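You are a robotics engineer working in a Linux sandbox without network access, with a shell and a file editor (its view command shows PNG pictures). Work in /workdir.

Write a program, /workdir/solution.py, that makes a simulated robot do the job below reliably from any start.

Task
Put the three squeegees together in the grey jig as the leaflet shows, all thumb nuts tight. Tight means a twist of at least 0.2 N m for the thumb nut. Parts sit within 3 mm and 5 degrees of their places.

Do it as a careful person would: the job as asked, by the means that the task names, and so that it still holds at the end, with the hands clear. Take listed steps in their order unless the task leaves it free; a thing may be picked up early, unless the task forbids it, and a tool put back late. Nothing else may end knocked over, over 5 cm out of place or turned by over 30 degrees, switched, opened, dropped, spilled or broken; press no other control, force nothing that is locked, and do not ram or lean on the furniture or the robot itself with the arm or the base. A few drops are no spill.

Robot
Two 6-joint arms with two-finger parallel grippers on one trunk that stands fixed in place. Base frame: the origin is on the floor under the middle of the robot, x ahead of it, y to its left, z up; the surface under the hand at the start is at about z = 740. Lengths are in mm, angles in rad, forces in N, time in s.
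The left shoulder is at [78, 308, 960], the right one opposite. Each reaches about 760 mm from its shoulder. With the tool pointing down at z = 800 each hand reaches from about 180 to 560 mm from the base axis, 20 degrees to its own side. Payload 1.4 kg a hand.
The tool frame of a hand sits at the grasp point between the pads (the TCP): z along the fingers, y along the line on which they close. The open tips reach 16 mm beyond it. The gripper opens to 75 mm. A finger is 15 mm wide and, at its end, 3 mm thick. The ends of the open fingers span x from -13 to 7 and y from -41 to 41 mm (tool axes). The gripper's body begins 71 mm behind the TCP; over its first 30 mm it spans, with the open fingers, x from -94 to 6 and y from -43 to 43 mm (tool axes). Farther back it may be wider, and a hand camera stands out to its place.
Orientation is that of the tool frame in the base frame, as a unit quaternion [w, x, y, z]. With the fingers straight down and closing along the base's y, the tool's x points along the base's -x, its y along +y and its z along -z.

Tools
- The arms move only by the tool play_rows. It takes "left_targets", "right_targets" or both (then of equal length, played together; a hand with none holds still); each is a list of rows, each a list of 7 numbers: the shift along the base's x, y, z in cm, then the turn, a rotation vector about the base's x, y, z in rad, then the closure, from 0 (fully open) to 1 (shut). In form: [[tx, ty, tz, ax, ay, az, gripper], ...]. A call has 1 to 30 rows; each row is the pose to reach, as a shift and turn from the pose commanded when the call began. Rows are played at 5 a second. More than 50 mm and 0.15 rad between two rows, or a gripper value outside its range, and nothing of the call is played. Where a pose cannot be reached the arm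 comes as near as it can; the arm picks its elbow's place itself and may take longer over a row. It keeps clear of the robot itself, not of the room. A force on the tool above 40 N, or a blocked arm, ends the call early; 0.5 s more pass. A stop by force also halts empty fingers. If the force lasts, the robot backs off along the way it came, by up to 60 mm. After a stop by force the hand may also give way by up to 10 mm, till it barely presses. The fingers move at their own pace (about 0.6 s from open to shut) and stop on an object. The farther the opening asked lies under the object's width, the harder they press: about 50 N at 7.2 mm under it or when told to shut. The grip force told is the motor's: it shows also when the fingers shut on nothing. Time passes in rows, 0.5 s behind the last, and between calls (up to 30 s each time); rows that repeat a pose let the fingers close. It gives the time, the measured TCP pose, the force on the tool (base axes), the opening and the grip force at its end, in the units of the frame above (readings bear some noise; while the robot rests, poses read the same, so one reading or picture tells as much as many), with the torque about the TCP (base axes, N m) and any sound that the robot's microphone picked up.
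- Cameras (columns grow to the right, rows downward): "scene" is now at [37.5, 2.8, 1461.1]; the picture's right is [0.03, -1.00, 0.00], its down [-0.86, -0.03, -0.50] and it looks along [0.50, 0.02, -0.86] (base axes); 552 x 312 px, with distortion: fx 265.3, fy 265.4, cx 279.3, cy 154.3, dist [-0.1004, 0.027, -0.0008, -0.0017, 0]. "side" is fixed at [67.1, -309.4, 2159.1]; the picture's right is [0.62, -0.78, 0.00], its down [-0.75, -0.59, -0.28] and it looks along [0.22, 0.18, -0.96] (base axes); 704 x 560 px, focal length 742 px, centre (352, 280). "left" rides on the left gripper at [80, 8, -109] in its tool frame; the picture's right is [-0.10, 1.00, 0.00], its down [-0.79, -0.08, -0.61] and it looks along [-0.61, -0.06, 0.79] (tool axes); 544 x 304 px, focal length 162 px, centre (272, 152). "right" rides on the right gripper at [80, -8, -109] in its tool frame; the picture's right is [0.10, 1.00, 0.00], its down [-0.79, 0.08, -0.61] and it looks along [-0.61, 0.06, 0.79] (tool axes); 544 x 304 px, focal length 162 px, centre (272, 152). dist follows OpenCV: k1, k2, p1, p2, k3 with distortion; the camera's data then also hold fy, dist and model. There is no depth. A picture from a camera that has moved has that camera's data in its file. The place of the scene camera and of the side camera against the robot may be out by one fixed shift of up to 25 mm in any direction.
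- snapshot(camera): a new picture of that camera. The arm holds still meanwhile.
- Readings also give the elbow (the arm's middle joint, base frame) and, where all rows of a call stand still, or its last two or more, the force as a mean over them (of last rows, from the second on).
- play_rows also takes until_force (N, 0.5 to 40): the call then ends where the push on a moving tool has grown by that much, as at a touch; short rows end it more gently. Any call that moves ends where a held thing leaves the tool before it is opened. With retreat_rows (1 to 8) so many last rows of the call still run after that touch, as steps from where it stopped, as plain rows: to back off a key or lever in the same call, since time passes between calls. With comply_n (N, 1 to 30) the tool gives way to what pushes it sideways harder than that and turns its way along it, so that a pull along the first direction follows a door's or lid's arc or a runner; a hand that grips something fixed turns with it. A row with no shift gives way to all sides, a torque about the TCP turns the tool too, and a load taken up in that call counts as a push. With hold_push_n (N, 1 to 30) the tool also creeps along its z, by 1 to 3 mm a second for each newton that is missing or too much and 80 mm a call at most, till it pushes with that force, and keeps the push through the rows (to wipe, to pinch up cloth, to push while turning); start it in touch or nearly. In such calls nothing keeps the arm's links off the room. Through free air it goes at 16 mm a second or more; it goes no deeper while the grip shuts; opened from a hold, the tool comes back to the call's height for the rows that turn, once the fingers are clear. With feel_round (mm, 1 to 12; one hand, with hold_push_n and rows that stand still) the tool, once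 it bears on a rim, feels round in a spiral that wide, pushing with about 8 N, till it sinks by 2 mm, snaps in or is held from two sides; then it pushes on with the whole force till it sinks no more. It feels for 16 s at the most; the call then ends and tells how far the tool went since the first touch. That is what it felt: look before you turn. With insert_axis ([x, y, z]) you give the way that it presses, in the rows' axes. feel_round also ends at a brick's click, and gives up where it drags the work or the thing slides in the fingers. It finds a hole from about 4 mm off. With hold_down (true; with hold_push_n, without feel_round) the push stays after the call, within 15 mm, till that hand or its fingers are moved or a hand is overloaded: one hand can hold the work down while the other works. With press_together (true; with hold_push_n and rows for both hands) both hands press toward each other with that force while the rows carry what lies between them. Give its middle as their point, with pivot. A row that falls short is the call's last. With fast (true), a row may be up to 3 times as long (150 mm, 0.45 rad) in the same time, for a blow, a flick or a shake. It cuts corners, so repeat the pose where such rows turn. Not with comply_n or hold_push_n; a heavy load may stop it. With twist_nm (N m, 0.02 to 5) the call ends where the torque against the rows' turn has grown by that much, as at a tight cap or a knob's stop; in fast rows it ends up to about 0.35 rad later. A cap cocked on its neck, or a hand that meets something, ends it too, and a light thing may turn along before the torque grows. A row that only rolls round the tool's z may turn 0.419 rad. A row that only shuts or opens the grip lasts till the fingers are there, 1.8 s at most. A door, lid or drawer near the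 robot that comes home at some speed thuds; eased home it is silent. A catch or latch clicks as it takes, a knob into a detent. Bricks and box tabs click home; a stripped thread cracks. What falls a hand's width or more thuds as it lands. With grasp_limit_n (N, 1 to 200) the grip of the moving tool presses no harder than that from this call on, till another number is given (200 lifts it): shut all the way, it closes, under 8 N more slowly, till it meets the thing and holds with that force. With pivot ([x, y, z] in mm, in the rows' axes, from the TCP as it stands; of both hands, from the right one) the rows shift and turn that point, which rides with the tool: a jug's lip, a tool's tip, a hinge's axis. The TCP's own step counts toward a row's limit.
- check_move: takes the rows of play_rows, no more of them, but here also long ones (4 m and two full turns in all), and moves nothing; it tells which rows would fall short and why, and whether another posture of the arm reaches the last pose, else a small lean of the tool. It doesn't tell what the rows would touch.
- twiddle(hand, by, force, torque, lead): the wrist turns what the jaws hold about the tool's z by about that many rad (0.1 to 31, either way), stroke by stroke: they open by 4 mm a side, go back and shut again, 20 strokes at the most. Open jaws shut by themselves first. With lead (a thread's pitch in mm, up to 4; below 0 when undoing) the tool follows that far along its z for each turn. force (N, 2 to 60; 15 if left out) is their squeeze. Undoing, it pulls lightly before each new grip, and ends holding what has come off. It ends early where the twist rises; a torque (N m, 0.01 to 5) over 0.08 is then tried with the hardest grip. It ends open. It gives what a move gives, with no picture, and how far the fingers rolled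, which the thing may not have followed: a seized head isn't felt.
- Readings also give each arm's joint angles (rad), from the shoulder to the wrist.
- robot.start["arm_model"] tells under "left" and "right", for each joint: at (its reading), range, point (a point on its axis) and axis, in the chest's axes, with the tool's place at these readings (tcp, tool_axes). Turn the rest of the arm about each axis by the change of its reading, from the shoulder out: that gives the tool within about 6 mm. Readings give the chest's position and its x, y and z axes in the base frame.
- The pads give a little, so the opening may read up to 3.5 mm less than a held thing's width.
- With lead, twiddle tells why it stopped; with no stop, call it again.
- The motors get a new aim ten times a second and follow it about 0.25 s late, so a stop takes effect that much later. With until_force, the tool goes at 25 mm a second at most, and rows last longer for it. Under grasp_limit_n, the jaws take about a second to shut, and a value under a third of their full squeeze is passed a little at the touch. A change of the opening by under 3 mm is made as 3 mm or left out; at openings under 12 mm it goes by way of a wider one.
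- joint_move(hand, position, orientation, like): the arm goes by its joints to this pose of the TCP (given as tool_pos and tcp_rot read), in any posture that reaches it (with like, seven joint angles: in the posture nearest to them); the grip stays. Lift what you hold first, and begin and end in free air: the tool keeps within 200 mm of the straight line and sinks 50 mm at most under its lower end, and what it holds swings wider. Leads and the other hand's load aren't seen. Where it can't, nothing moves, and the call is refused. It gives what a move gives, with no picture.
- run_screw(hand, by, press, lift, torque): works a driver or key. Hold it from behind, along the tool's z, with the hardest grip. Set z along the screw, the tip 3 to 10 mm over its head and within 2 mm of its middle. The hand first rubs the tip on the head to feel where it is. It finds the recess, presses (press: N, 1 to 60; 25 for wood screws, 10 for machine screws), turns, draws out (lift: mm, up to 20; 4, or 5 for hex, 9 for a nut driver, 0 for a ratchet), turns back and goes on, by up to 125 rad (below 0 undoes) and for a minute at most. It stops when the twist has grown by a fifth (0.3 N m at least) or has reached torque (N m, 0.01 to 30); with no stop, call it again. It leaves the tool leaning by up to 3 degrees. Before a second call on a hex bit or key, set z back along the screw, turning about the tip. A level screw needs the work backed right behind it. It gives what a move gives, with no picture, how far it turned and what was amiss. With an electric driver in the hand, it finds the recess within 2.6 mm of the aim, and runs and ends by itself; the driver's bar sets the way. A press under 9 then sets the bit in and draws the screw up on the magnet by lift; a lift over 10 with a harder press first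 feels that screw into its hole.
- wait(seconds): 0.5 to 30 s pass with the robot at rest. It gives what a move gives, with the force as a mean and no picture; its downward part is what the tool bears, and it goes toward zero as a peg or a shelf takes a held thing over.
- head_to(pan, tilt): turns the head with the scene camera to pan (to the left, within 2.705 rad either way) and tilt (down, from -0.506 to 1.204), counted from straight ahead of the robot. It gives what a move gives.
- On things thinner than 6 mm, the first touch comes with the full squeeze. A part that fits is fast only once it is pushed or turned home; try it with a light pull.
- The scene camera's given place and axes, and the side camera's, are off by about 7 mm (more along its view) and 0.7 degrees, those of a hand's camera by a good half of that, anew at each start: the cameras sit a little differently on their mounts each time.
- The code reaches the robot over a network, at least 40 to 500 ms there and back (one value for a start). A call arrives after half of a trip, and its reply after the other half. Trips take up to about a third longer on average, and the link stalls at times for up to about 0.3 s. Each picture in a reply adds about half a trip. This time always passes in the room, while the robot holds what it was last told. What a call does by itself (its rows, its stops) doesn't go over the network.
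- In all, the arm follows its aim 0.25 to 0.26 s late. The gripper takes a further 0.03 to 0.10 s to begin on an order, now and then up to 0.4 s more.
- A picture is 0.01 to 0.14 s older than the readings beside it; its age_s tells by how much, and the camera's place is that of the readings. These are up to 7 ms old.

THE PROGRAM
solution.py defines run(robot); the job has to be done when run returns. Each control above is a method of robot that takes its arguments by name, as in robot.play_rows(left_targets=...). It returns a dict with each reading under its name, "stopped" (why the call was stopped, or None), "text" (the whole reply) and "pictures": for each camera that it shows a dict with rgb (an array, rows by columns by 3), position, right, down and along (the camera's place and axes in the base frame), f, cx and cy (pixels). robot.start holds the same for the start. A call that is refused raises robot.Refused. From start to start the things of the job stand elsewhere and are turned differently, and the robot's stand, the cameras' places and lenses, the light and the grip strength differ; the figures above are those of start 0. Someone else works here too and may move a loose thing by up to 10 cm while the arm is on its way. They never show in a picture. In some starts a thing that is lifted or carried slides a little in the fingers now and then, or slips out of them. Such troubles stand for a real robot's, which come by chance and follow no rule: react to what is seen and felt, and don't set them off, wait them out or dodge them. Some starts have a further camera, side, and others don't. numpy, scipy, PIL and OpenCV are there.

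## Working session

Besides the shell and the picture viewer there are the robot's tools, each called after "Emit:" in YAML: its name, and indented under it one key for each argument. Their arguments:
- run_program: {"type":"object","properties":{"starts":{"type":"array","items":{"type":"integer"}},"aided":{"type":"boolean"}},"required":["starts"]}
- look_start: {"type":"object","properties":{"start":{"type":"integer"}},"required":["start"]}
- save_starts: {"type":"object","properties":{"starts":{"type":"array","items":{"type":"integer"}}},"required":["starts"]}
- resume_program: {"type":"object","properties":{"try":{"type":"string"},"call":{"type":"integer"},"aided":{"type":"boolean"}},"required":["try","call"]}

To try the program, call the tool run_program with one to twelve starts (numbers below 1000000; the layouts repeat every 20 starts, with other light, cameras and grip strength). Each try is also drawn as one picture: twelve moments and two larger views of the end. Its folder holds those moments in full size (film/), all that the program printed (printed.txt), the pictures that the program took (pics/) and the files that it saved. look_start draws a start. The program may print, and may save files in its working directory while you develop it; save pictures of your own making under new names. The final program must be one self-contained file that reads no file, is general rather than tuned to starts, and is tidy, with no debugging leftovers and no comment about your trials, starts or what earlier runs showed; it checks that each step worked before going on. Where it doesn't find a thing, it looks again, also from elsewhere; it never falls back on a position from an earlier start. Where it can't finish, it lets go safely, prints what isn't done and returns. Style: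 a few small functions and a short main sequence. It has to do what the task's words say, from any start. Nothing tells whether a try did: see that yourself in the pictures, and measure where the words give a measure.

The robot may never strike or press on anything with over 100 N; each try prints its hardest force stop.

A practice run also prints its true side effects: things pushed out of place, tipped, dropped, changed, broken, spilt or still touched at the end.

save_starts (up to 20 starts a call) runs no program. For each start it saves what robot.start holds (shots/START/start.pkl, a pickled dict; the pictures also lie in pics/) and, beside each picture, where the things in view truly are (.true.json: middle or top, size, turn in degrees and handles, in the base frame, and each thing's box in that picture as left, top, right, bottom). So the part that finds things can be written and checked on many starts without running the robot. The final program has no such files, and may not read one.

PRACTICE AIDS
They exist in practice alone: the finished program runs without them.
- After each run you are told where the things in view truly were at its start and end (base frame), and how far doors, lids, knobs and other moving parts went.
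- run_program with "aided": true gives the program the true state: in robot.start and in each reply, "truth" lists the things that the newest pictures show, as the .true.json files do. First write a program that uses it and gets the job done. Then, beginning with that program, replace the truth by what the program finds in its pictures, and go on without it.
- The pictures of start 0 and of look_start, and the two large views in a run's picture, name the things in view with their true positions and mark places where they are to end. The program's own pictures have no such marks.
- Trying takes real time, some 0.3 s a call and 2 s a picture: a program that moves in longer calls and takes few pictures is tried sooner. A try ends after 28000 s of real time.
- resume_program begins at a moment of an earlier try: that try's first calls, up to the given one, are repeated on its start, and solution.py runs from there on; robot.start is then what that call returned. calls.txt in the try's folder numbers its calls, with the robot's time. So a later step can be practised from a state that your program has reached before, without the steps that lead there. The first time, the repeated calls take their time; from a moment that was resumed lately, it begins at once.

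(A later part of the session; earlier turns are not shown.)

```bash
cd /workdir && wc -l src/* && cat src/a_core.py
```

```text
  472 src/a_core.py
  115 src/b_cal.py
  128 src/c_parts.py
  138 src/d_bench.py
   27 src/dbg.py
  350 src/e_steps.py
    2 src/load.py
   18 src/spy.py
   21 src/x_collect.py
   28 src/x_dev.py
   24 src/x_look.py
   10 src/x_nutviews.py
   17 src/x_res.py
 1350 total
"""Puts three squeegees together in the jig: handles, rubbers, clamp bars, thumb nuts. Lengths in mm, angles in rad."""
from copy import copy
from dataclasses import dataclass

import cv2
import numpy as np
from numpy.linalg import inv, norm
from scipy.optimize import least_squares
from scipy.spatial.transform import Rotation

DEG = np.pi / 180
UP = np.array([0, 0, 1.])
TABLE, MAT, RAILS = 740, 749, 757           # heights in the room
TIP = 16                                    # the fingertips reach so far beyond the TCP


class Trouble(Exception):
    """A step did not work."""


# ---------------------------------------------------------------- rigid poses

def rigid(shift=(0, 0, 0), turn=(0, 0, 0)):
    shift, turn = (np.array(part, float) for part in np.broadcast_arrays(shift, turn))
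    pose = np.zeros(shift.shape[:-1] + (4, 4))
    pose[..., :3, :3] = Rotation.from_rotvec(turn.reshape(-1, 3)).as_matrix().reshape(pose[..., :3, :3].shape)
    pose[..., :3, 3], pose[..., 3, 3] = shift, 1
    return pose


def at(x=0, y=0, z=0, yaw=0):
    return rigid(np.stack(np.broadcast_arrays(x, y, z), -1), np.multiply.outer(yaw, UP))


def raised(pose, height):
    return at(z=height) @ pose


def from_six(numbers):
    return rigid(numbers[..., :3], numbers[..., 3:])


def six(pose):
    """A pose as its shift and its rotation vector."""
    turn = Rotation.from_matrix(pose[..., :3, :3].reshape(-1, 3, 3)).as_rotvec()
    return np.concatenate([pose[..., :3, 3], turn.reshape(pose.shape[:-2] + (3,))], -1)


def apply(pose, points):
    shift = pose[:3, 3] if pose.ndim == 2 else pose[..., None, :3, 3]
    return np.asarray(points) @ np.swapaxes(pose[..., :3, :3], -1, -2) + shift


def heading(vector):
    return np.arctan2(vector[..., 1], vector[..., 0])


def yaw_of(pose):
    return heading(pose[..., 0])


def tilt_of(pose):
    return np.arccos(np.clip(pose[..., 2, 2], -1, 1))


def unit(vector):
    return vector / (norm(vector, axis=-1, keepdims=True) + 1e-9)


def grid(*axes):
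    return np.stack(np.meshgrid(*axes, indexing='ij'), -1).reshape(-1, len(axes))


DOWN = rigid(turn=(0, np.pi, 0))
NUDGES = np.vstack([np.zeros(6), np.eye(6) * 1e-4])


# ---------------------------------------------------------------- shapes

class Shape:
    """Points on a thing's edges, and its convex solids. An edge point is a place, a direction and the normals of
    the two faces that meet there; faint ones only show where they are part of the outline."""

    def __init__(self):
        self.edges, self.faint, self.solids = np.zeros((0, 4, 3)), np.zeros(0, bool), []

    def mark(self, rows, faint=False):
        self.edges = np.concatenate([self.edges, np.reshape(rows, (-1, 4, 3))])
        self.faint = np.concatenate([self.faint, np.broadcast_to(faint, len(rows))])
        return self

    def line(self, a, b, face1, face2, gap=2.5, faint=False):
        a, b = np.array(a, float), np.array(b, float)
        places = np.linspace(a, b, min(int(norm(b - a) / gap), 24) + 2)[1:-1]
        return self.mark([[place, unit(b - a), face1, face2] for place in places], faint)

    def prism(self, profile, x0, x1, gap=2.5, faint=False):
        """A counter-clockwise (y, z) profile drawn out along x."""
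        profile = np.array(profile, float)
        ahead = np.roll(profile, -1, 0)
        normals = unit(np.cross(np.c_[np.zeros(len(profile)), ahead - profile], [1, 0, 0]))
        for k, (a, b) in enumerate(zip(profile, ahead)):
            self.line([x0, *a], [x1, *a], normals[k - 1], normals[k], gap, faint)
            self.line([x0, *a], [x0, *b], normals[k], [-1, 0, 0], gap, faint)
            self.line([x1, *a], [x1, *b], normals[k], [1, 0, 0], gap, faint)
        sides = np.c_[normals, -(normals[:, 1:] * profile).sum(1)]
        self.solids.append(np.r_[sides, [[-1, 0, 0, x0], [1, 0, 0, -x1]]])
        return self

    def slab(self, half_x, half_y, height, gap=2.5):
        return self.prism([(-half_y, 0), (half_y, 0), (half_y, height), (-half_y, height)], -half_x, half_x, gap)

    def hole(self, centre, radius):
        return self.mark([[centre + radius * out, np.cross(UP, out), UP, -out] for out in spokes(16)])

    def lathe(self, profile, count):
        """A convex (radius, z) profile, from below, turned about z."""
        profile = np.array([(0, profile[0][1]), *profile, (0, profile[-1][1])], float)
        slopes, planes = unit(np.diff(profile, axis=0)), []
        for out in spokes(count):
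            side, axes = np.cross(UP, out), np.array([out, UP])
            corners, faces = profile @ axes, slopes[:, ::-1] * [1, -1] @ axes
            planes += [[*face, -face @ corner] for face, corner in zip(faces, corners)]
            self.mark([[corner, side, *pair] for corner, *pair in zip(corners[1:], faces, faces[1:])], True)
            for a, b, face in zip(corners[1:], corners[2:-1], faces[1:]):
                self.line(a, b, face - side * np.pi / count, face + side * np.pi / count, 1.8, True)
        self.solids.append(np.array(planes))
        return self

    def add(self, other, pose=np.eye(4)):
        self.solids = self.solids + [planes @ inv(pose) for planes in other.solids]
        moved = other.edges @ pose[:3, :3].T
        moved[:, 0] += pose[:3, 3]
        return self.mark(moved, other.faint)

    def points(self, pose):
        return apply(pose, self.edges[:, 0])

    def hides(self, eye, points):
        hidden = np.zeros(len(points), bool)
        for planes in self.solids:
            start, slope = planes @ [*eye, 1] + .15, (points - eye) @ planes[:, :3].T + 1e-9
            cut = -start / slope
            hidden |= np.where(slope < 0, cut, 0).max(1) < np.where(slope > 0, cut, 1).min(1)
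        return hidden


def spokes(count):
    return at(yaw=np.arange(count) * 2 * np.pi / count)[:, :3, 0]


# In the frames of the jig and its parts, x runs along the squeegees, y to their backs and z up from the underside.
LENGTHS, SLOT_Y, STUD_X, STUD_Y, STUD_TOP = (100, 150, 200), (-90, 5, 100), (30, 50, 70), -15, 34
PLATE, SLOT_HALF = 16, 28.5


def jig_shape():
    jig = Shape().slab(129.2, 149.35, PLATE, 5)
    top = jig.edges[:, 0, 2] == PLATE
    jig.edges, jig.faint = jig.edges[top], jig.faint[top]
    wall = Shape().prism([(0, 0), (8, 0), (8, 8), (2, 8), (0, 6.3)], -28, 0, 2.6, True)
    for length, y in zip(LENGTHS, SLOT_Y):
        for quarter in range(4):
            along, across = (length / 2 + .5, SLOT_HALF)[::1 - 2 * (quarter % 2)]
            for end in (along + 8, 20 - along):
                jig.add(wall, at(0, y, PLATE, quarter * np.pi / 2) @ at(end, across))
    return jig


def handle_shape(size):
    half, ridge = LENGTHS[size] / 2, [(28, 0), (28, 15), (23, 20), (-2, 20)]
    handle = Shape().prism([(-28, 0), *ridge, (-2, 8), (-28, 8)], -half, half)
    handle.solids = Shape().slab(half, 28, 8).prism([(-2, 0), *ridge], -half, half).solids
    stud = Shape().lathe([(3, 8), (3, STUD_TOP - .6), (2.4, STUD_TOP)], 16)
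    return handle.add(stud, at(-STUD_X[size], STUD_Y)).add(stud, at(STUD_X[size], STUD_Y))


def strip_shape(size, width, thickness, hole_y):
    strip = Shape().slab(LENGTHS[size] / 2, width / 2, thickness)
    for x in (-STUD_X[size], STUD_X[size]):
        strip.hole(np.array([x, hole_y, thickness]), 3.3)
    return strip


def nut_shape():
    """A little smaller than it is, as its colour shows it."""
    return Shape().lathe([(7.4, .5), (7.4, 6.5)], 24).lathe([(12, 6.5), (12, 14.7), (11, 15.7)], 40).hole(UP * 16, 2.3)


FINGER_BACK = [(5.74, 3, 14), (5.95, 4.52, 5), (5.24, 7.2, -8), (6.55, 11.18, -22), (6.13, 17.69, -36)]
FINGER_PAD = [(-5.24, 0, 15), (-18.3, 0, 0), (-30.96, 0, -20)]


def finger_shape(opening):
    fingers = Shape()
    for side in (-1, 1):
        for chain in (FINGER_BACK, FINGER_PAD, [(5, 0, 16.8), (5, 3, 16.8)], [(4.5, 0, 15.35), (-5.5, 0, 15.35)]):
            points = (np.array(chain) + [0, opening / 2, 0]) * [1, side, 1]
                fingers.line(a, b, [1, 0, -1], [-1, 0, 1], 2)
    return fingers


# ---------------------------------------------------------------- pictures

def sample(image, spots):
    if not spots.size:
        return np.zeros(spots.shape[:-1] + image.shape[2:])
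    return cv2.remap(image, spots.astype(np.float32), None, cv2.INTER_LINEAR)


class View:
    """A picture with its camera's pose in the room, and the colour in which that camera shows the jig's grey."""

    def __init__(self, picture, pose=None, grey=None):
        self.data, self.rgb, self.grey = picture, picture['rgb'].astype(np.float32), grey
        self.light = cv2.GaussianBlur((self.rgb / 255) ** 2.2, (0, 0), .6)
        self.free = np.ones(self.rgb.shape[:2], np.float32)
        axes = np.transpose([picture['right'], picture['down'], picture['along']])
        self.pose = rigid(picture['position'], Rotation.from_matrix(axes).as_rotvec()) if pose is None else pose

    def pixels(self, points):
        """Where points of the room lie in the picture."""
        data, local = self.data, (points - self.pose[:3, 3]) @ self.pose[:3, :3]
        x, y = (local[..., k] / np.maximum(local[..., 2], 1) for k in (0, 1))
        if 'dist' in data:
            k1, k2, p1, p2, k3 = data['dist']
            r = np.minimum(x * x + y * y, 3)
            gain = 1 + k1 * r + k2 * r ** 2 + k3 * r ** 3
            x, y = x * gain + 2 * p1 * x * y + p2 * (r + 2 * x * x), y * gain + p1 * (r + 2 * y * y) + 2 * p2 * x * y
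        return np.stack([data['f'] * x + data['cx'] - .5, data.get('fy', data['f']) * y + data['cy'] - .5], -1)

    def cover(self, points):
        """Leave out the part of the picture that these points span."""
        hull = cv2.convexHull(np.round(self.pixels(points)).astype(np.int32))
        cv2.fillConvexPoly(self.free, hull, 0)
        cv2.polylines(self.free, [hull], True, 0, 5)

    def outline(self, shape, pose):
        """The shape's edge points that show at this pose, with their pixels and their normals in the picture."""
        points, along, face1, face2 = shape.edges.transpose(1, 0, 2)
        eye, spots = apply(inv(pose), self.pose[:3, 3]), self.pixels(apply(pose, points))
        front1, front2 = (((eye - points) * face).sum(1) > 0 for face in (face1, face2))
        clear = sample(self.free, spots[None])[0] > .99
        shown = np.flatnonzero(np.where(shape.faint, front1 ^ front2, front1 | front2) & clear)
        shown = shown[~shape.hides(eye, points[shown])]
        tangent = unit(self.pixels(apply(pose, points[shown] + .1 * along[shown])) - spots[shown])
        return points[shown], spots[shown], tangent[:, ::-1] * [1, -1]

    def edges_near(self, spots, normals, reach):
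        """The strongest edge within reach of each spot, along its normal: its pixel and a weight."""
        steps = np.arange(-reach - 1, reach + 1.01, .5)
        line = spots[:, None] + normals[:, None] * steps[:, None]
        colour = sum(sample(self.light, line + k * normals[:, None, ::-1] * [1, -1]) for k in (-1, 0, 1)) / 3
        slope = norm(colour[:, 2:] - colour[:, :-2], axis=2)
        contrast = 116 * slope[:, 1:-1] / (colour[:, 2:-2].mean(2) + .01) ** .55
        before, here, after, steps = slope[:, :-2], slope[:, 1:-1], slope[:, 2:], steps[2:-2]
        score = np.where((here >= before) & (here > after), contrast, 0) * np.exp(-.5 * (steps / reach) ** 2)
        best = np.arange(len(spots)), score.argmax(1)
        fine = np.clip((before - after)[best] / np.minimum((before - 2 * here + after)[best], -1e-6) / 4, -.5, .5)
        weight = np.clip((contrast[best] - 4) / 20, 0, 1) * (score[best] > 0)
        return spots + normals * (steps[best[1]] + fine)[:, None], weight


@dataclass
class Fit:
    pose: np.ndarray
    information: np.ndarray
    points: np.ndarray                      # the shape's edge points that show, and whether the picture has an edge there
    met: np.ndarray

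    @property
    def share(self):
        return self.met.sum() / max(len(self.met), 1)


def fit(view, shape, guess, spread, reach):
    """Lay the shape on the picture's edges, from a guess that may be off by the spread and by reach pixels."""
    change, prior = np.zeros(6), np.diag(np.array(spread, float) ** -2)
    for reach in np.geomspace(reach, 1.5, 6):
        points, spots, normals = view.outline(shape, guess @ from_six(change))
        if len(points) < 12:
            return Fit(guess, prior, points, np.zeros(len(points), bool))
        edges, weight = view.edges_near(spots, normals, reach)
        for _ in range(3):
            miss = ((view.pixels(apply(guess @ from_six(change + NUDGES), points)) - edges) * normals).sum(-1)
            slope, trust = (miss[1:] - miss[0]) * 1e4, 4 * weight / (1 + (4 * miss[0] / reach) ** 2)
            information = (slope * trust) @ slope.T + prior
            change -= np.linalg.solve(information, (slope * trust) @ miss[0] + prior @ change)
    return Fit(guess @ from_six(change), information, points, (abs(miss[0]) < .7) & (weight > .2))


def best_fit(view, shape, guesses, spread, reach):
    return max((fit(view, shape, guess, spread, reach) for guess in guesses), key=lambda found: found.share)


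def likeliest(view, shape, poses, count):
    """Of many similar poses, a few distinct ones at which the shape lies best on the picture's edges."""
    points, _, normals = view.outline(shape, poses[len(poses) // 2])
    some = slice(None, None, len(points) // 120 + 1)
    soft, spots = cv2.GaussianBlur(np.log(view.rgb + 12), (0, 0), 1.3), view.pixels(apply(poses, points[some]))
    slopes = [sample(cv2.Sobel(soft, -1, 1 - k, k) * view.free[..., None], spots) for k in (0, 1)]
    scores = np.minimum(abs(slopes[0] * normals[some, :1] + slopes[1] * normals[some, 1:]).max(2), .7).sum(1)
    for _ in range(count):
        best = scores.argmax()
        yield poses[best]
        scores[norm(spots - spots[best], axis=2).sum(1) < 4 * spots.shape[1]] = 0


NEARBY = rigid(grid(np.arange(-21, 22, 3), np.arange(-21, 22, 3), (-7, 0, 7)))


def locate(view, shape, guess, spread, shifts=NEARBY, enough=.6):
    """The shape's fit at the guess or, if the picture doesn't bear that out well enough, at one of the shifts."""
    found = fit(view, shape, guess, spread, 5)
    if found.share < enough:
        found = best_fit(view, shape, [found.pose, *likeliest(view, shape, guess @ shifts, 3)], spread, 4)
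    return found


# ---------------------------------------------------------------- arms

# An arm's errors: of its base (6), its joints (6) and its camera (6), and the shift that stretching adds (3).
ERROR_SPREAD = np.r_[25, 25, 6, .015, .015, .01, .015, .015, .02, [.06] * 3, 2.3, 2.3, 4.7, [.006] * 3, 10, 10, 3]

# The corners of a gripper and its camera, and the front, half width and top of the beam that bears the arms.
HAND = np.r_[grid((6, -94), (-69, 69), (-101, -140)), grid([110], (-25, 25), (-85, -125))]
BEAM = (165, 410, 905)


def stretch(angles):
    """0 while the elbow is well bent, growing to about 1 as it straightens and the readings stray."""
    return np.maximum(0, .96 - angles[..., 2]) / .4


class Arm:
    """One arm. Its poses are true ones: the readings are corrected by the errors that its camera has shown."""

    def __init__(self, robot, side):
        self.robot, self.side, self.reply, self.closure = robot, side, robot.start, 0.
        model, chest = robot.start['arm_model'][side], np.array(robot.start['chest position'])
        self.used = [k for k, (low, high) in enumerate(model['range']) if low < high]
        self.zero, self.range, points, axes = (
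            np.array(model[key])[self.used] for key in ('at', 'range', 'point', 'axis'))
        self.points, self.axes = points + chest, unit(axes)
        self.range[2, 0] = .4                                   # keep the elbow bent
        self.rest = rigid(model['tcp'] + chest, Rotation.from_matrix(np.transpose(model['tool_axes'])).as_rotvec())
        self.mount = inv(self.rest) @ View(robot.start['pictures'][side]).pose
        self.errors, self.grey, self.aim = np.zeros(len(ERROR_SPREAD)), None, self.angles()

    @property
    def base(self):
        return self.points[0, :2] + self.errors[:2]

    def read(self, name):
        return np.array(self.reply[f'{self.side}_{name}'], float)

    def chain(self, angles):
        """The tool's pose as the motors reckon it."""
        turns = rigid(turn=self.axes * (angles - self.zero)[..., None])
        turns[..., :3, 3] = self.points - (turns[..., :3, :3] @ self.points[..., None])[..., 0]
        pose = self.rest
        for k in range(5, -1, -1):
            pose = turns[..., k, :, :] @ pose
        return pose

    def angles(self):
        """The joint angles, refined by the finer reading of the tool's place."""
        angles = self.read('joint angles')[self.used]
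        places = self.chain(angles + NUDGES)[:, :3, 3]
        return angles + np.linalg.pinv((places[1:] - places[0]).T * 1e4) @ (self.read('tool_pos') - places[0])

    def tool(self, angles=None, errors=None):
        angles, errors = self.angles() if angles is None else angles, self.errors if errors is None else errors
        shoulder = rigid(self.points[1])
        pose = shoulder @ from_six(errors[:6]) @ inv(shoulder) @ self.chain(angles + errors[6:12])
        pose[..., :3, 3] += stretch(angles)[..., None] * errors[18:]
        return pose

    def lens(self, errors=None):
        """The camera's pose in the tool's frame."""
        return self.mount @ from_six((self.errors if errors is None else errors)[12:18])

    def solve(self, goals):
        """Joint angles that bring the tool to the goals, and by how much each is missed or lies in the robot's body."""
        outward = heading((goals @ [-44, 0, -240, 1])[..., :2] - self.base)
        roll = (yaw_of(goals) - outward) % (2 * np.pi) - np.pi
        sense = self.axes[0, 2]
        angles = np.stack(np.broadcast_arrays(sense * outward, .6, 1.4, 1., 1.57, -sense * roll), -1)
        for _ in range(12):
            miss = six(inv(goals)[..., None, :, :] @ self.tool(angles[..., None, :] + NUDGES)) * np.repeat([1, 200], 3)
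            slope, miss = (miss[..., 1:, :] - miss[..., :1, :]) * 1e4, miss[..., 0, :]
            change = np.linalg.solve(slope @ np.swapaxes(slope, -1, -2) + np.eye(6), slope @ miss[..., None])[..., 0]
            change /= np.maximum(1, abs(change).max(-1, keepdims=True) / .5)
            angles = np.clip(angles - change, self.range[:, 0] + .03, self.range[:, 1] - .03)
        in_beam = (BEAM - abs(apply(self.chain(angles), HAND))).min(-1).max(-1)
        return angles, np.maximum(norm(miss, axis=-1), in_beam)

    def reaches(self, goals):
        return self.solve(goals)[1] < .05

    def effort(self, tools):
        """How awkward these poses of the tool are: infinite if near the end of the arm's reach."""
        angles, miss = self.solve(np.array([tools, at(*(10 * unit(tools[:, :2, 3] - self.base)).T, 50) @ tools]))
        awkward = stretch(angles[0]) ** 2 + (tilt_of(tools @ DOWN) / .6) ** 2 + (angles[0, :, 5] / 2.3) ** 4
        return np.where(miss.max(0) < .05, awkward, np.inf)

    def within_reach(self, goal):
        """The goal, moved towards the arm's base or away from it as far as it takes."""
        goals = rigid(np.outer(sorted(range(-80, 240, 8), key=abs), [*unit(self.base - goal[:2, 3]), 0])) @ goal
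        return goals[self.reaches(goals).argmax()]

    def go(self, *goals, opening=None, pace=35, rest=0, follow=.2, **limits):
        """Move through the goals, evenly in the joints, by up to pace mm a row. Tells whether a limit stopped it."""
        if opening is not None:
            self.closure = float(np.clip(1 - opening / 75, 0, 1))
        path = [self.aim]
        for angles, miss in zip(*self.solve(np.array(goals))) if goals else ():
            if miss > 8:
                raise Trouble(f"a place is out of the {self.side} arm's reach")
            trial = self.chain(np.linspace(path[-1], angles, 9))
            moves = six(inv(trial[:-1]) @ trial[1:]) * 8
            turns = *norm(moves[:, 3:], axis=1), *abs(angles - path[-1])
            rows = max(norm(moves[:, :3], axis=1).max() / pace, max(turns) / .14)
            path += list(np.linspace(path[-1], angles, int(rows) + 2)[1:])
        poses = self.chain(np.array(path + path[-1:] * (rest if goals else max(rest, 1))))
        for first in range(0, len(poses) - 1, 20):
            start, ahead = poses[first], poses[first + 1:first + 21]
            shifts, turns = ahead[:, :3, 3] - start[:3, 3], six(ahead @ inv(start))[:, 3:]
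            rows = np.c_[shifts / 10, turns, np.full(len(ahead), self.closure)]
            self.reply = self.robot.play_rows(**{f'{self.side}_targets': rows.tolist()}, **limits)
            if self.reply['stopped']:
                break
        # The aim is lost at a stop; otherwise the readings only keep it from drifting.
        self.aim = path[-1] + (self.angles() - path[-1]) * (1 if self.reply['stopped'] else follow)
        if self.reply['stopped'] and not limits:
            raise Trouble(self.reply['stopped'])
        return bool(self.reply['stopped'])

    def settle(self, goal):
        """Go to the goal, and make up for what the joints' friction leaves missing."""
        for _ in range(3):
            self.go(goal, follow=.5)
            if norm((self.tool() - goal)[:3, 3]) < 1.3:
                break
        log('   settled', _ + 1, (self.tool() - goal)[:3, 3]) #D

    def travel(self, goal, height=832, **how):
        """Up, across at a safe height and down to the goal. What the fingers hold stays level."""
        way = self.tool(np.linspace(self.angles(), self.solve(goal)[0], 7))
        way[:, 2, 3] = np.maximum(way[:, 2, 3], height)
        upright = at(*way[:, :3, 3].T, heading(way[:, :3, 1])) @ at(yaw=-np.pi / 2) @ DOWN
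        leans = six(inv(upright) @ way)
        way = np.array([self.within_reach(pose) for pose in upright @ from_six(np.linspace(leans[0], leans[-1], 7))])
        self.go(*way[self.reaches(way)], goal, **how)

    def park(self):
        aside = at(260, 1.6 * self.base[1], 960, .7 * np.sign(self.base[1])) @ DOWN
        if norm(self.tool() - aside) > 50:
            self.travel(aside)

    def look(self):
        """A picture from the hand's camera, with the gripper itself left out."""
        tool, half = self.tool(), self.read('grip_width') / 2
        view = View(self.robot.snapshot(camera=self.side)['pictures'][self.side], tool @ self.lens(), self.grey)
        tip = np.array(FINGER_BACK[:3] + FINGER_PAD + [(6, 0, 17), (6, 3, 17)])
        root = np.array(FINGER_BACK[2:] + FINGER_PAD[2:] + [(6, 0, -8), (6, 27, -54), (6, 24, -71), (-60, 0, -71)])
        for side in (-1, 1):
            for points in (tip, root):
                view.cover(apply(tool, (points + [0, half, 0]) * [1, side, 1]))
        view.cover(apply(tool, grid((6, -94), (-48, 48), (-60, -100))))
        return view
```

```bash
cd /workdir && cat src/b_cal.py
```

```text
# ---------------------------------------------------------------- finding things

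CELL = 2                                    # mm in a map of the table
JIG = jig_shape()
LOOSE = (30, 30, 30, .2, .2, .2)            # spreads of a pose: in any way, or for a thing that lies flat
FLAT = (20, 20, 3, .01, .01, .3)


def table_map(view, image, middle, span):
    """The image as from above, on a level through the middle: the places and their values."""
    xs, ys = (np.arange(-half, half + 1, CELL) for half in span)
    places = grid(xs, ys, [0]).reshape(len(xs), len(ys), 3) + middle
    return places, sample(image, view.pixels(places))


def match(places, values, pattern, yaws, count=1):
    """The poses at which a map's values suit a pattern best, each with its score. The pattern lists weights, each
    with the (x, y, half x, half y) boxes over whose mean it counts."""
    size = int(max(np.hypot(abs(x) + dx, abs(y) + dy) for _, boxes in pattern for x, y, dx, dy in boxes) / CELL) + 1
    steps = np.arange(-size, size + 1) * CELL
    points, stencil = grid(steps, steps)[:, None], np.zeros((len(steps), len(steps)))
    for weight, boxes in pattern:
        boxes = np.array(boxes)
        inside = np.clip((boxes[:, 2:] - abs(points - boxes[:, :2])) / CELL + .5, 0, 1).prod(2).max(1)
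        stencil += weight * inside.reshape(stencil.shape) / inside.sum()
    turns = (cv2.getRotationMatrix2D((size, size), yaw / DEG, 1) for yaw in yaws)
    scores = np.array([cv2.filter2D(values, -1, cv2.warpAffine(stencil, turn, stencil.shape)) for turn in turns])
    turn, score = scores.argmax(0), scores.max(0)
    for _ in range(count):
        cell = np.unravel_index(score.argmax(), score.shape)
        yield at(*places[cell], yaws[turn[cell]]), score[cell]
        score[norm(places - places[cell], axis=2) < 22] = -np.inf


def spot_jig(view, shape):
    """The jig's rough pose, from the pattern of its dark brackets."""
    places, grey = table_map(view, np.log(view.rgb.mean(2) + 10), (450, 0, TABLE + PLATE + 4), (330, 400))
    dark = np.minimum(cv2.morphologyEx(grey, cv2.MORPH_BLACKHAT, np.ones((11, 11))), .5)
    corners = [(u, v, length / 2, y) for length, y in zip(LENGTHS, SLOT_Y) for u in (-1, 1) for v in (-1, 1)]
    walls = [(u * (half - 5), y + v * 32.5, 14, 4) for u, v, half, y in corners]
    walls += [(u * (half + 4.5), y + v * 22.5, 4, 14) for u, v, half, y in corners]
    pose, _ = next(match(places, dark, [(1, walls), (-1, [(0, 0, 125, 145)])], np.arange(0, 360, 3) * DEG))
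    return fit(view, shape, pose @ at(z=-PLATE - 4), (20, 20, .01, .001, .001, .1), 2.5)


def plate_colour(view, jig):
    spots = view.pixels(apply(jig, grid(np.arange(-120, 121, 10), np.arange(-140, 141, 10), [PLATE])))[None]
    return np.median(sample(view.rgb, spots)[sample(view.free, spots) > .99], 0)


# ---------------------------------------------------------------- calibration

# Places to see the jig from: the arm's turn past it (degrees), reach, height, lean and its turn inwards (degrees).
CALIBRATION = ((0, 300, 950, 0, 0), (-20, 330, 880, 0, 0), (18, 330, 880, 0, 0), (5, 280, 840, 15, 0),
               (20, 400, 850, 15, -90), (15, 480, 850, 10, 0), (8, 420, 830, 0, 0), (0, 510, 840, 25, 0),
               (-12, 400, 830, 20, 90), (-15, 510, 840, 0, 0), (-28, 560, 850, 20, 0), (-40, 460, 880, 0, 0),
               (-32, 400, 870, 15, 90), (-35, 300, 860, 10, 90), (-5, 360, 830, 10, 180))


def leaning(place, yaw, lean, towards):
    """A pose of the tool: fingers down and turned by yaw, with their tips leaning towards a heading."""
    return rigid(place, lean * np.array([np.sin(towards), -np.cos(towards), 0])) @ at(yaw=yaw) @ DOWN


def jig_guesses(view, jig):
    """Poses at which the jig would lie on the picture's edges if the camera were turned some other way."""
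    turns = grid(np.linspace(-13, 13, 35), np.linspace(-13, 13, 35), np.linspace(-6, 6, 9)) * DEG
    return likeliest(view, JIG, view.pose @ rigid(turn=turns) @ inv(view.pose) @ jig, 4)


def whitening(found, scatter):
    """What a miss of the found pose is multiplied by to count in standard deviations."""
    return np.linalg.cholesky(inv(inv(found.information) + np.diag(np.square(scatter)))).T


def calibrate(arm, jig):
    """Learn the arm's errors from views of the jig and of its own fingers. Tells whether all of them agree."""
    inward, sightings, pictures, fingers = -np.sign(arm.base[1]) * DEG, [], [], []
    arm.errors = np.zeros(len(ERROR_SPREAD))

    def misses(errors):
        angles, seen, scale = map(np.array, zip(*sightings))
        of_jig = scale @ six(inv(arm.tool(angles, errors) @ arm.lens(errors) @ seen) @ jig)[..., None]
        of_fingers = [scale @ six(inv(arm.lens(errors) @ seen)) for seen, scale in fingers]
        return np.concatenate([errors / ERROR_SPREAD, of_jig.ravel(), *of_fingers])

    def adjust():
        result = least_squares(misses, arm.errors, x_scale=ERROR_SPREAD, loss='soft_l1', f_scale=2)
        arm.errors = result.x
        return np.sqrt(np.mean(result.fun ** 2))

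    for number, (turn, reach, height, lean, towards) in enumerate(CALIBRATION):
        outward = heading(jig[:2, 3] - arm.base) + inward * turn
        place = at(*arm.base, height, outward) @ at(reach)
        roll = np.clip(heading(apply(inv(place), jig[:3, 3])), -1.7, 1.7)
        arm.go(arm.within_reach(leaning(place[:3, 3], outward + roll, lean * DEG, outward + inward * towards)), opening=75)
        view = arm.look()
        pictures.append(view.rgb)
        found = best_fit(view, JIG, jig_guesses(view, jig) if len(sightings) < 4 else [jig], LOOSE, 8)
        if found.share > .7:
            arm.grey = arm.grey if sightings else plate_colour(view, found.pose)
            scatter = [.8 + 3 * stretch(arm.angles())] * 3 + [.0025] * 3
            sightings.append((arm.angles(), inv(view.pose) @ found.pose, whitening(found, scatter)))
            if adjust() > 4:
                return False
        elif number - len(sightings) > 2:
            return False
    own = View({**view.data, 'rgb': np.mean(pictures, 0)}, arm.mount)
    found = best_fit(own, finger_shape(arm.read('grip_width')), rigid(grid((-3, 3), (-3, 3), (-5, 5))),
                     (3, 3, 4, .004, .004, .004), 6)
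    fingers.append((inv(arm.mount) @ found.pose, whitening(found, [.2, .2, .3] + [.003] * 3)))
    log('cal', arm.side, len(sightings), round(adjust(), 2), round(found.share, 2), arm.errors[:3], arm.errors[3:12] / DEG, arm.errors[12:15], arm.errors[18:]) #D
    return adjust() < 2.5
```

```bash
cd /workdir && cat src/c_parts.py src/d_bench.py
```

```text
# ---------------------------------------------------------------- the parts

SIZES = ('short', 'medium', 'long')
LEANS = np.arange(-35, 36, 5) * DEG
ALL_ROUND = np.arange(0, 360, 20) * DEG


def grips(place, depth, yaws=(0, np.pi), leans=LEANS):
    """Poses of the tool with its fingertips so far past a place, leaning about the line on which they close."""
    yaw, lean = grid(yaws, leans).T
    return at(*place, yaw) @ DOWN @ rigid(turn=np.outer(lean, [0, -1, 0])) @ at(2, 0, depth - TIP)


class Part:
    """A part of one of the squeegees. Of each kind, colour and tolerance hold log(red / green), log(blue / green) and
    log(green) against the jig's grey; width lies between the fingers; twins are the yaws at which it looks the same;
    it rests at rim above its seat if it misses the way in, and is let go at release above it."""

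    slack, hold_spread = 4, (3, .5, 1.5, .01, .04, .008)
    slides = from_six(grid(np.arange(-24, 25, 1.5), [0], (-6, -3, 0, 3), [0], np.arange(-12, 13, 2) * DEG, [0]))

    def __init__(self, slot, name, shape, size, seat):
        self.slot, self.name, self.shape, self.size = slot, f'{SIZES[slot]} {name}', shape, np.array(size)
        self.seat = at(0, SLOT_Y[slot], PLATE) @ at(*seat)

    def guesses(self, view, rough):
        """Poses near the rough one, either way round, that suit the picture's edges."""
        nearby = at(*grid(np.arange(-24, 25, 3), np.arange(-24, 25, 2), (-8, 0, 8), np.arange(-6, 7, 2) * DEG).T)
        return [pose for yaw in (0, np.pi) for pose in likeliest(view, self.shape, rough @ at(yaw=yaw) @ nearby, 3)]

    def filtered(self, view):
        return view

    def fit_held(self, view, guess):
        return locate(view, self.shape, guess, self.hold_spread, self.slides, .8)

    def is_shown(self, found):
        """Whether both ends were met, which tells it from a longer or shorter part."""
        ends = (found.met[side * found.points[:, 0] > self.size[0] / 2 - 25] for side in (-1, 1))
        return found.share > .5 and all(met.sum() > .48 * len(met) for met in ends)


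class Handle(Part):
    colour, tolerance, spread = (.25, -.39, -.3), (.08, .09, .7), (20, 20, 8, .06, .08, .3)
    width, grips, twins, rim, release = 30, grips((0, 13, 16.5), 6.5), np.zeros(1), 8, 0

    def __init__(self, slot):
        super().__init__(slot, 'handle', handle_shape(slot), (LENGTHS[slot], 56, 20), (0, 0, 0))


class Rubber(Part):
    tolerance, spread = (.13, .2, .5), (20, 20, 8, .02, .04, .3)
    width, grips, twins, rim, release = 42, grips((0, 0, 3), 4), np.zeros(1), 26, 13.5

    def __init__(self, slot):
        super().__init__(slot, 'rubber', strip_shape(slot, 42, 7, 9), (LENGTHS[slot], 42, 7), (0, STUD_Y - 9, 8))
        self.colour = ((-.42, .4, -.3), (-.6, -.43, 0), (.45, -.85, -.1))[slot]


class Bar(Part):
    colour, tolerance, spread = (0, 0, .25), (.1, .1, .17), Rubber.spread
    width, grips, twins, rim, release = 22, Rubber.grips, np.array([0, np.pi]), 19, 6.5

    def __init__(self, slot):
        super().__init__(slot, 'bar', strip_shape(slot, 22, 5, 0), (LENGTHS[slot], 22, 5), (0, STUD_Y, 15))


class Nut(Part):
    colour, tolerance, spread = (.24, -.9, -.4), (.13, .2, .75), (8, 8, 8, .2, .2, .01)
    width, grips, twins, rim, release = 26, grips((0, 0, 11), 7, [0]), ALL_ROUND, 14, 4
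    slack, hold_spread = 9, (3, .5, .01, .001, .001, .001)

    def __init__(self, slot, side):
        name = f"squeegee's {'left' if side < 0 else 'right'} nut"
        super().__init__(slot, name, nut_shape(), (24, 24, 16), (side * STUD_X[slot], STUD_Y, 20))

    def guesses(self, view, rough):
        """Where its colour shows: upright, upside down, toppled or on its rim."""
        rough = next((pose for pose, _ in spot(view, self, rough[:3, 3], (30, 30), 1)), rough)
        yaw, tilt = np.r_[[(0, 0), (0, np.pi)], grid(np.arange(0, 360, 30), (50, 90)) * DEG].T
        return rough @ at(z=10, yaw=yaw) @ rigid(turn=np.outer(tilt, [0, 1, 0])) @ at(z=-10)

    def filtered(self, view):
        """Its glints would pass for edges, so it is found by the outline of its colour."""
        plain, yellow = copy(view), np.minimum(likeness(view, self.colour, (*self.tolerance[:2], 2)) / .35, 1)
        plain.light = np.dstack([.2 + .3 * cv2.GaussianBlur(yellow, (0, 0), .6)] * 2)
        plain.rgb = 255 * plain.light
        return plain

    def fit_held(self, view, guess):
        """In the shade of the fingers its hole is what shows best."""
        plain = self.filtered(view)
        rough = best_fit(plain, self.shape, guess @ at(np.arange(-8, 9, 4)), self.hold_spread, 4)
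        return best_fit(plain, Shape().hole(UP * 16, 2.6), [rough.pose, guess], self.hold_spread, 2.5)


PARTS = [kind(slot) for kind in (Handle, Rubber, Bar) for slot in range(3)]
PARTS += [Nut(slot, side) for slot in range(3) for side in (-1, 1)]


def likeness(view, colour, tolerance):
    """For each pixel, from 0 to 1, how like the colour it is."""
    red, green, blue = cv2.split(np.log((cv2.GaussianBlur(view.rgb, (0, 0), .6) + 8) / (view.grey + 8)))
    miss = (np.dstack([red - green, np.maximum(blue - green, -.9), np.minimum(green, .25)]) - colour) / tolerance
    return np.exp(-.5 * np.square(miss).sum(2)).astype(np.float32)


def spot(view, part, middle, span, count):
    """The likeliest rough poses of the part within span of the middle, each with a score of up to 1."""
    x, y, z = part.size / 2
    places, values = table_map(view, likeness(view, part.colour, part.tolerance) * view.free, middle + UP * z, span)
    values = cv2.morphologyEx(np.minimum(1.4 * values, 1), cv2.MORPH_CLOSE, np.ones((5, 5)))
    pattern = [(.5, [(0, 0, x, y)]), (.5, [(end * (x - 7), 0, 5, y) for end in (-1, 1)]),
               (-.5, [(end * (x + 8), 0, 6, y) for end in (-1, 1)]),
               (-.5, [(0, side * (y + 7), x, 5) for side in (-1, 1)])]
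    matches = match(places, values, pattern, np.arange(0, 180 if x > y else 1, 3) * DEG, count)
    return [(pose @ at(z=-z), score) for pose, score in matches if score > .25]


def free_places(view, part, yaw):
    """Poses on the handles' mat at which the part would have room."""
    mat, nuts = likeness(view, (-.05, -.09, -.38), (.04, .06, .35)), likeness(view, Nut.colour, Nut.tolerance)
    places, values = table_map(view, np.float32(mat > .2) - 8 * (nuts > .3), (390, 330, MAT), (150, 200))
    pattern = [(1, [(0, 0, part.size[0] / 2 + 10, part.size[1] / 2 + 10)])]
    poses, scores = map(np.array, zip(*match(places, values.astype(np.float32), pattern, [yaw], 8)))
    return poses[scores > scores[0] - .04]


# ---------------------------------------------------------------- the bench

# Points of the gripper that come near things when it leans: on its fingers, its body and its camera.
GRIPPER = np.r_[grid((6, -42), (-38, 38), [-36]), grid((6, -44, -94), (-43, 0, 43), [-71]),
                grid((60, 115), (-25, 25), [-85])]


@dataclass
class Plan:
    arm: Arm
    source: np.ndarray                      # the part's pose where it lies
    grip: np.ndarray                        # the tool's pose on the part
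    goal: np.ndarray                        # the part's pose where it is to go
    effort: float


class Bench:
    """The robot, the jig and the parts that are in it so far."""

    def __init__(self, robot):
        self.robot, self.arms = robot, [Arm(robot, 'left'), Arm(robot, 'right')]
        self.jig, self.home, self.grey, self.fitted = None, None, None, []

    def work(self, *more):
        """The shape of the jig with the parts in it."""
        shape = Shape().add(JIG)
        for part in {*self.fitted, *more}:
            shape.add(part.shape, part.seat)
        return shape

    def use(self, arm):
        """The arm, with the other one out of its way."""
        self.arms[arm is self.arms[0]].park()
        return arm

    def overview(self, pan=0):
        """A picture from the head, with the arms out of the way."""
        for arm in self.arms:
            arm.park()
        self.robot.head_to(pan=pan, tilt=1)
        return View(self.robot.snapshot(camera='scene')['pictures']['scene'], grey=self.grey)

    def find_jig(self):
        for pan in (0, .3, -.3):
            view = self.overview(pan)
            found = spot_jig(view, self.work())
            log('jig', fmt(found.pose), round(found.share, 2)) #D
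            if found.share > .3:
                self.jig, self.grey = found.pose, plate_colour(view, found.pose) if self.grey is None else self.grey
                return self.jig
        raise Trouble('the jig is not to be seen')

    def nearer_arm(self, pose):
        return min(self.arms, key=lambda arm: norm(pose[:2, 3] - arm.base))

    def view_from_above(self, arm, pose, height, roll=0):
        """A picture from the hand, with the fingers so high over a thing."""
        offset = pose[:2, 3] - arm.base
        lean = np.interp(norm(offset), (140, 300, 650), (-.35, .15, .5))
        tool = leaning(pose[:3, 3] + UP * (height + TIP), heading(offset) + roll, lean, heading(offset))
        arm.travel(arm.within_reach(tool), opening=75)
        return arm.look()

    def searches(self):
        """Pictures of the table: from the head, then from the hands."""
        for pan in (0, .55, -.55):
            yield self.overview(pan)
        for arm in self.arms:
            for x, y in ((300, .3), (450, .8), (450, 1.4), (280, 1.3)):
                yield self.view_from_above(arm, at(x, y * arm.base[1], MAT), 170)
            arm.park()

    def hide_fitted(self, view, part):
        """The picture without those parts of this kind that are in the jig already."""
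        for other in self.fitted:
            if type(other) is type(part):
                view.cover(other.shape.points(self.jig @ other.seat))
        return view

    def examine(self, part, rough):
        """The part's pose from close by, or None if it isn't there."""
        arm = self.nearer_arm(rough)
        view = self.hide_fitted(self.view_from_above(arm, rough, part.size[2] + 18 + part.size[0] / 5), part)
        found = best_fit(part.filtered(view), part.shape, part.guesses(view, rough), part.spread, 5)
        found = fit(part.filtered(view), part.shape, found.pose, part.spread, 3)
        shot('examine', view, part, found, rough) #D
        if part.is_shown(found):
            return found.pose
        arm.park()

    def find(self, part):
        for view in self.searches():
            for rough, score in spot(self.hide_fitted(view, part), part, np.array([450, 0, MAT]), (310, 620), 3):
                log('  spotted', fmt(rough), round(float(score), 2)) #D
                pose = self.examine(part, rough)
                if pose is not None:
                    return pose
        raise Trouble(f'the {part.name} is not to be found')

    def see_seat(self, view, part, *more):
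        """The part's seat as this picture shows it: by the jig, and then by the squeegee, which has play in it."""
        work, stack = self.work(*more), Shape()
        for other in {*self.fitted, *more}:
            if other.slot == part.slot:
                stack.add(other.shape, inv(part.seat) @ other.seat)
        found = locate(view, work, self.jig, (10, 10, 6, .02, .02, .04))
        shot('jig', view, work, found, self.jig) #D
        if found.share < .4:
            raise Trouble('the jig is not where it was')
        self.jig, stack.solids = found.pose, Shape().add(work, inv(part.seat)).solids
        found = fit(view, stack, self.jig @ part.seat, (.6, .6, .2, .001, .001, .006), 2)
        shot('seat', view, stack, found, self.jig @ part.seat) #D
        return found.pose

    def effort(self, arm, tools):
        """How awkward these poses of the tool are: infinite if the gripper comes too near other things."""
        points = apply(inv(self.jig) @ tools, GRIPPER)
        over_work = np.zeros(points.shape[:-1], bool)
        for part in self.fitted:
            over_work |= (abs(points[..., :2] - part.seat[:2, 3]) < part.size[:2] / 2 + 12).all(-1)
        clear = (points[..., 2] > np.where(over_work, PLATE + 42, 28)).all(-1)
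        efforts = np.full(clear.shape, np.inf)
        if clear.any():
            efforts[clear] = arm.effort(tools[clear])
        return efforts

    def plan(self, sources, options, goals):
        """The easiest way to take a thing from one of its equal poses, with one of the grips, to one of the goals."""
        plans = []
        for arm in self.arms:
            here = self.effort(arm, sources[:, None] @ options)
            usable = np.isfinite(here).any(0)
            there = self.effort(arm, goals[:, None] @ options[usable])
            for grip, start, end in zip(options[usable], here.T[usable], there.T):
                plans.append(Plan(arm, sources[start.argmin()], grip, goals[end.argmin()], start.min() + end.min()))
        return min((plan for plan in plans if plan.effort < np.inf), key=lambda plan: plan.effort, default=None)
```

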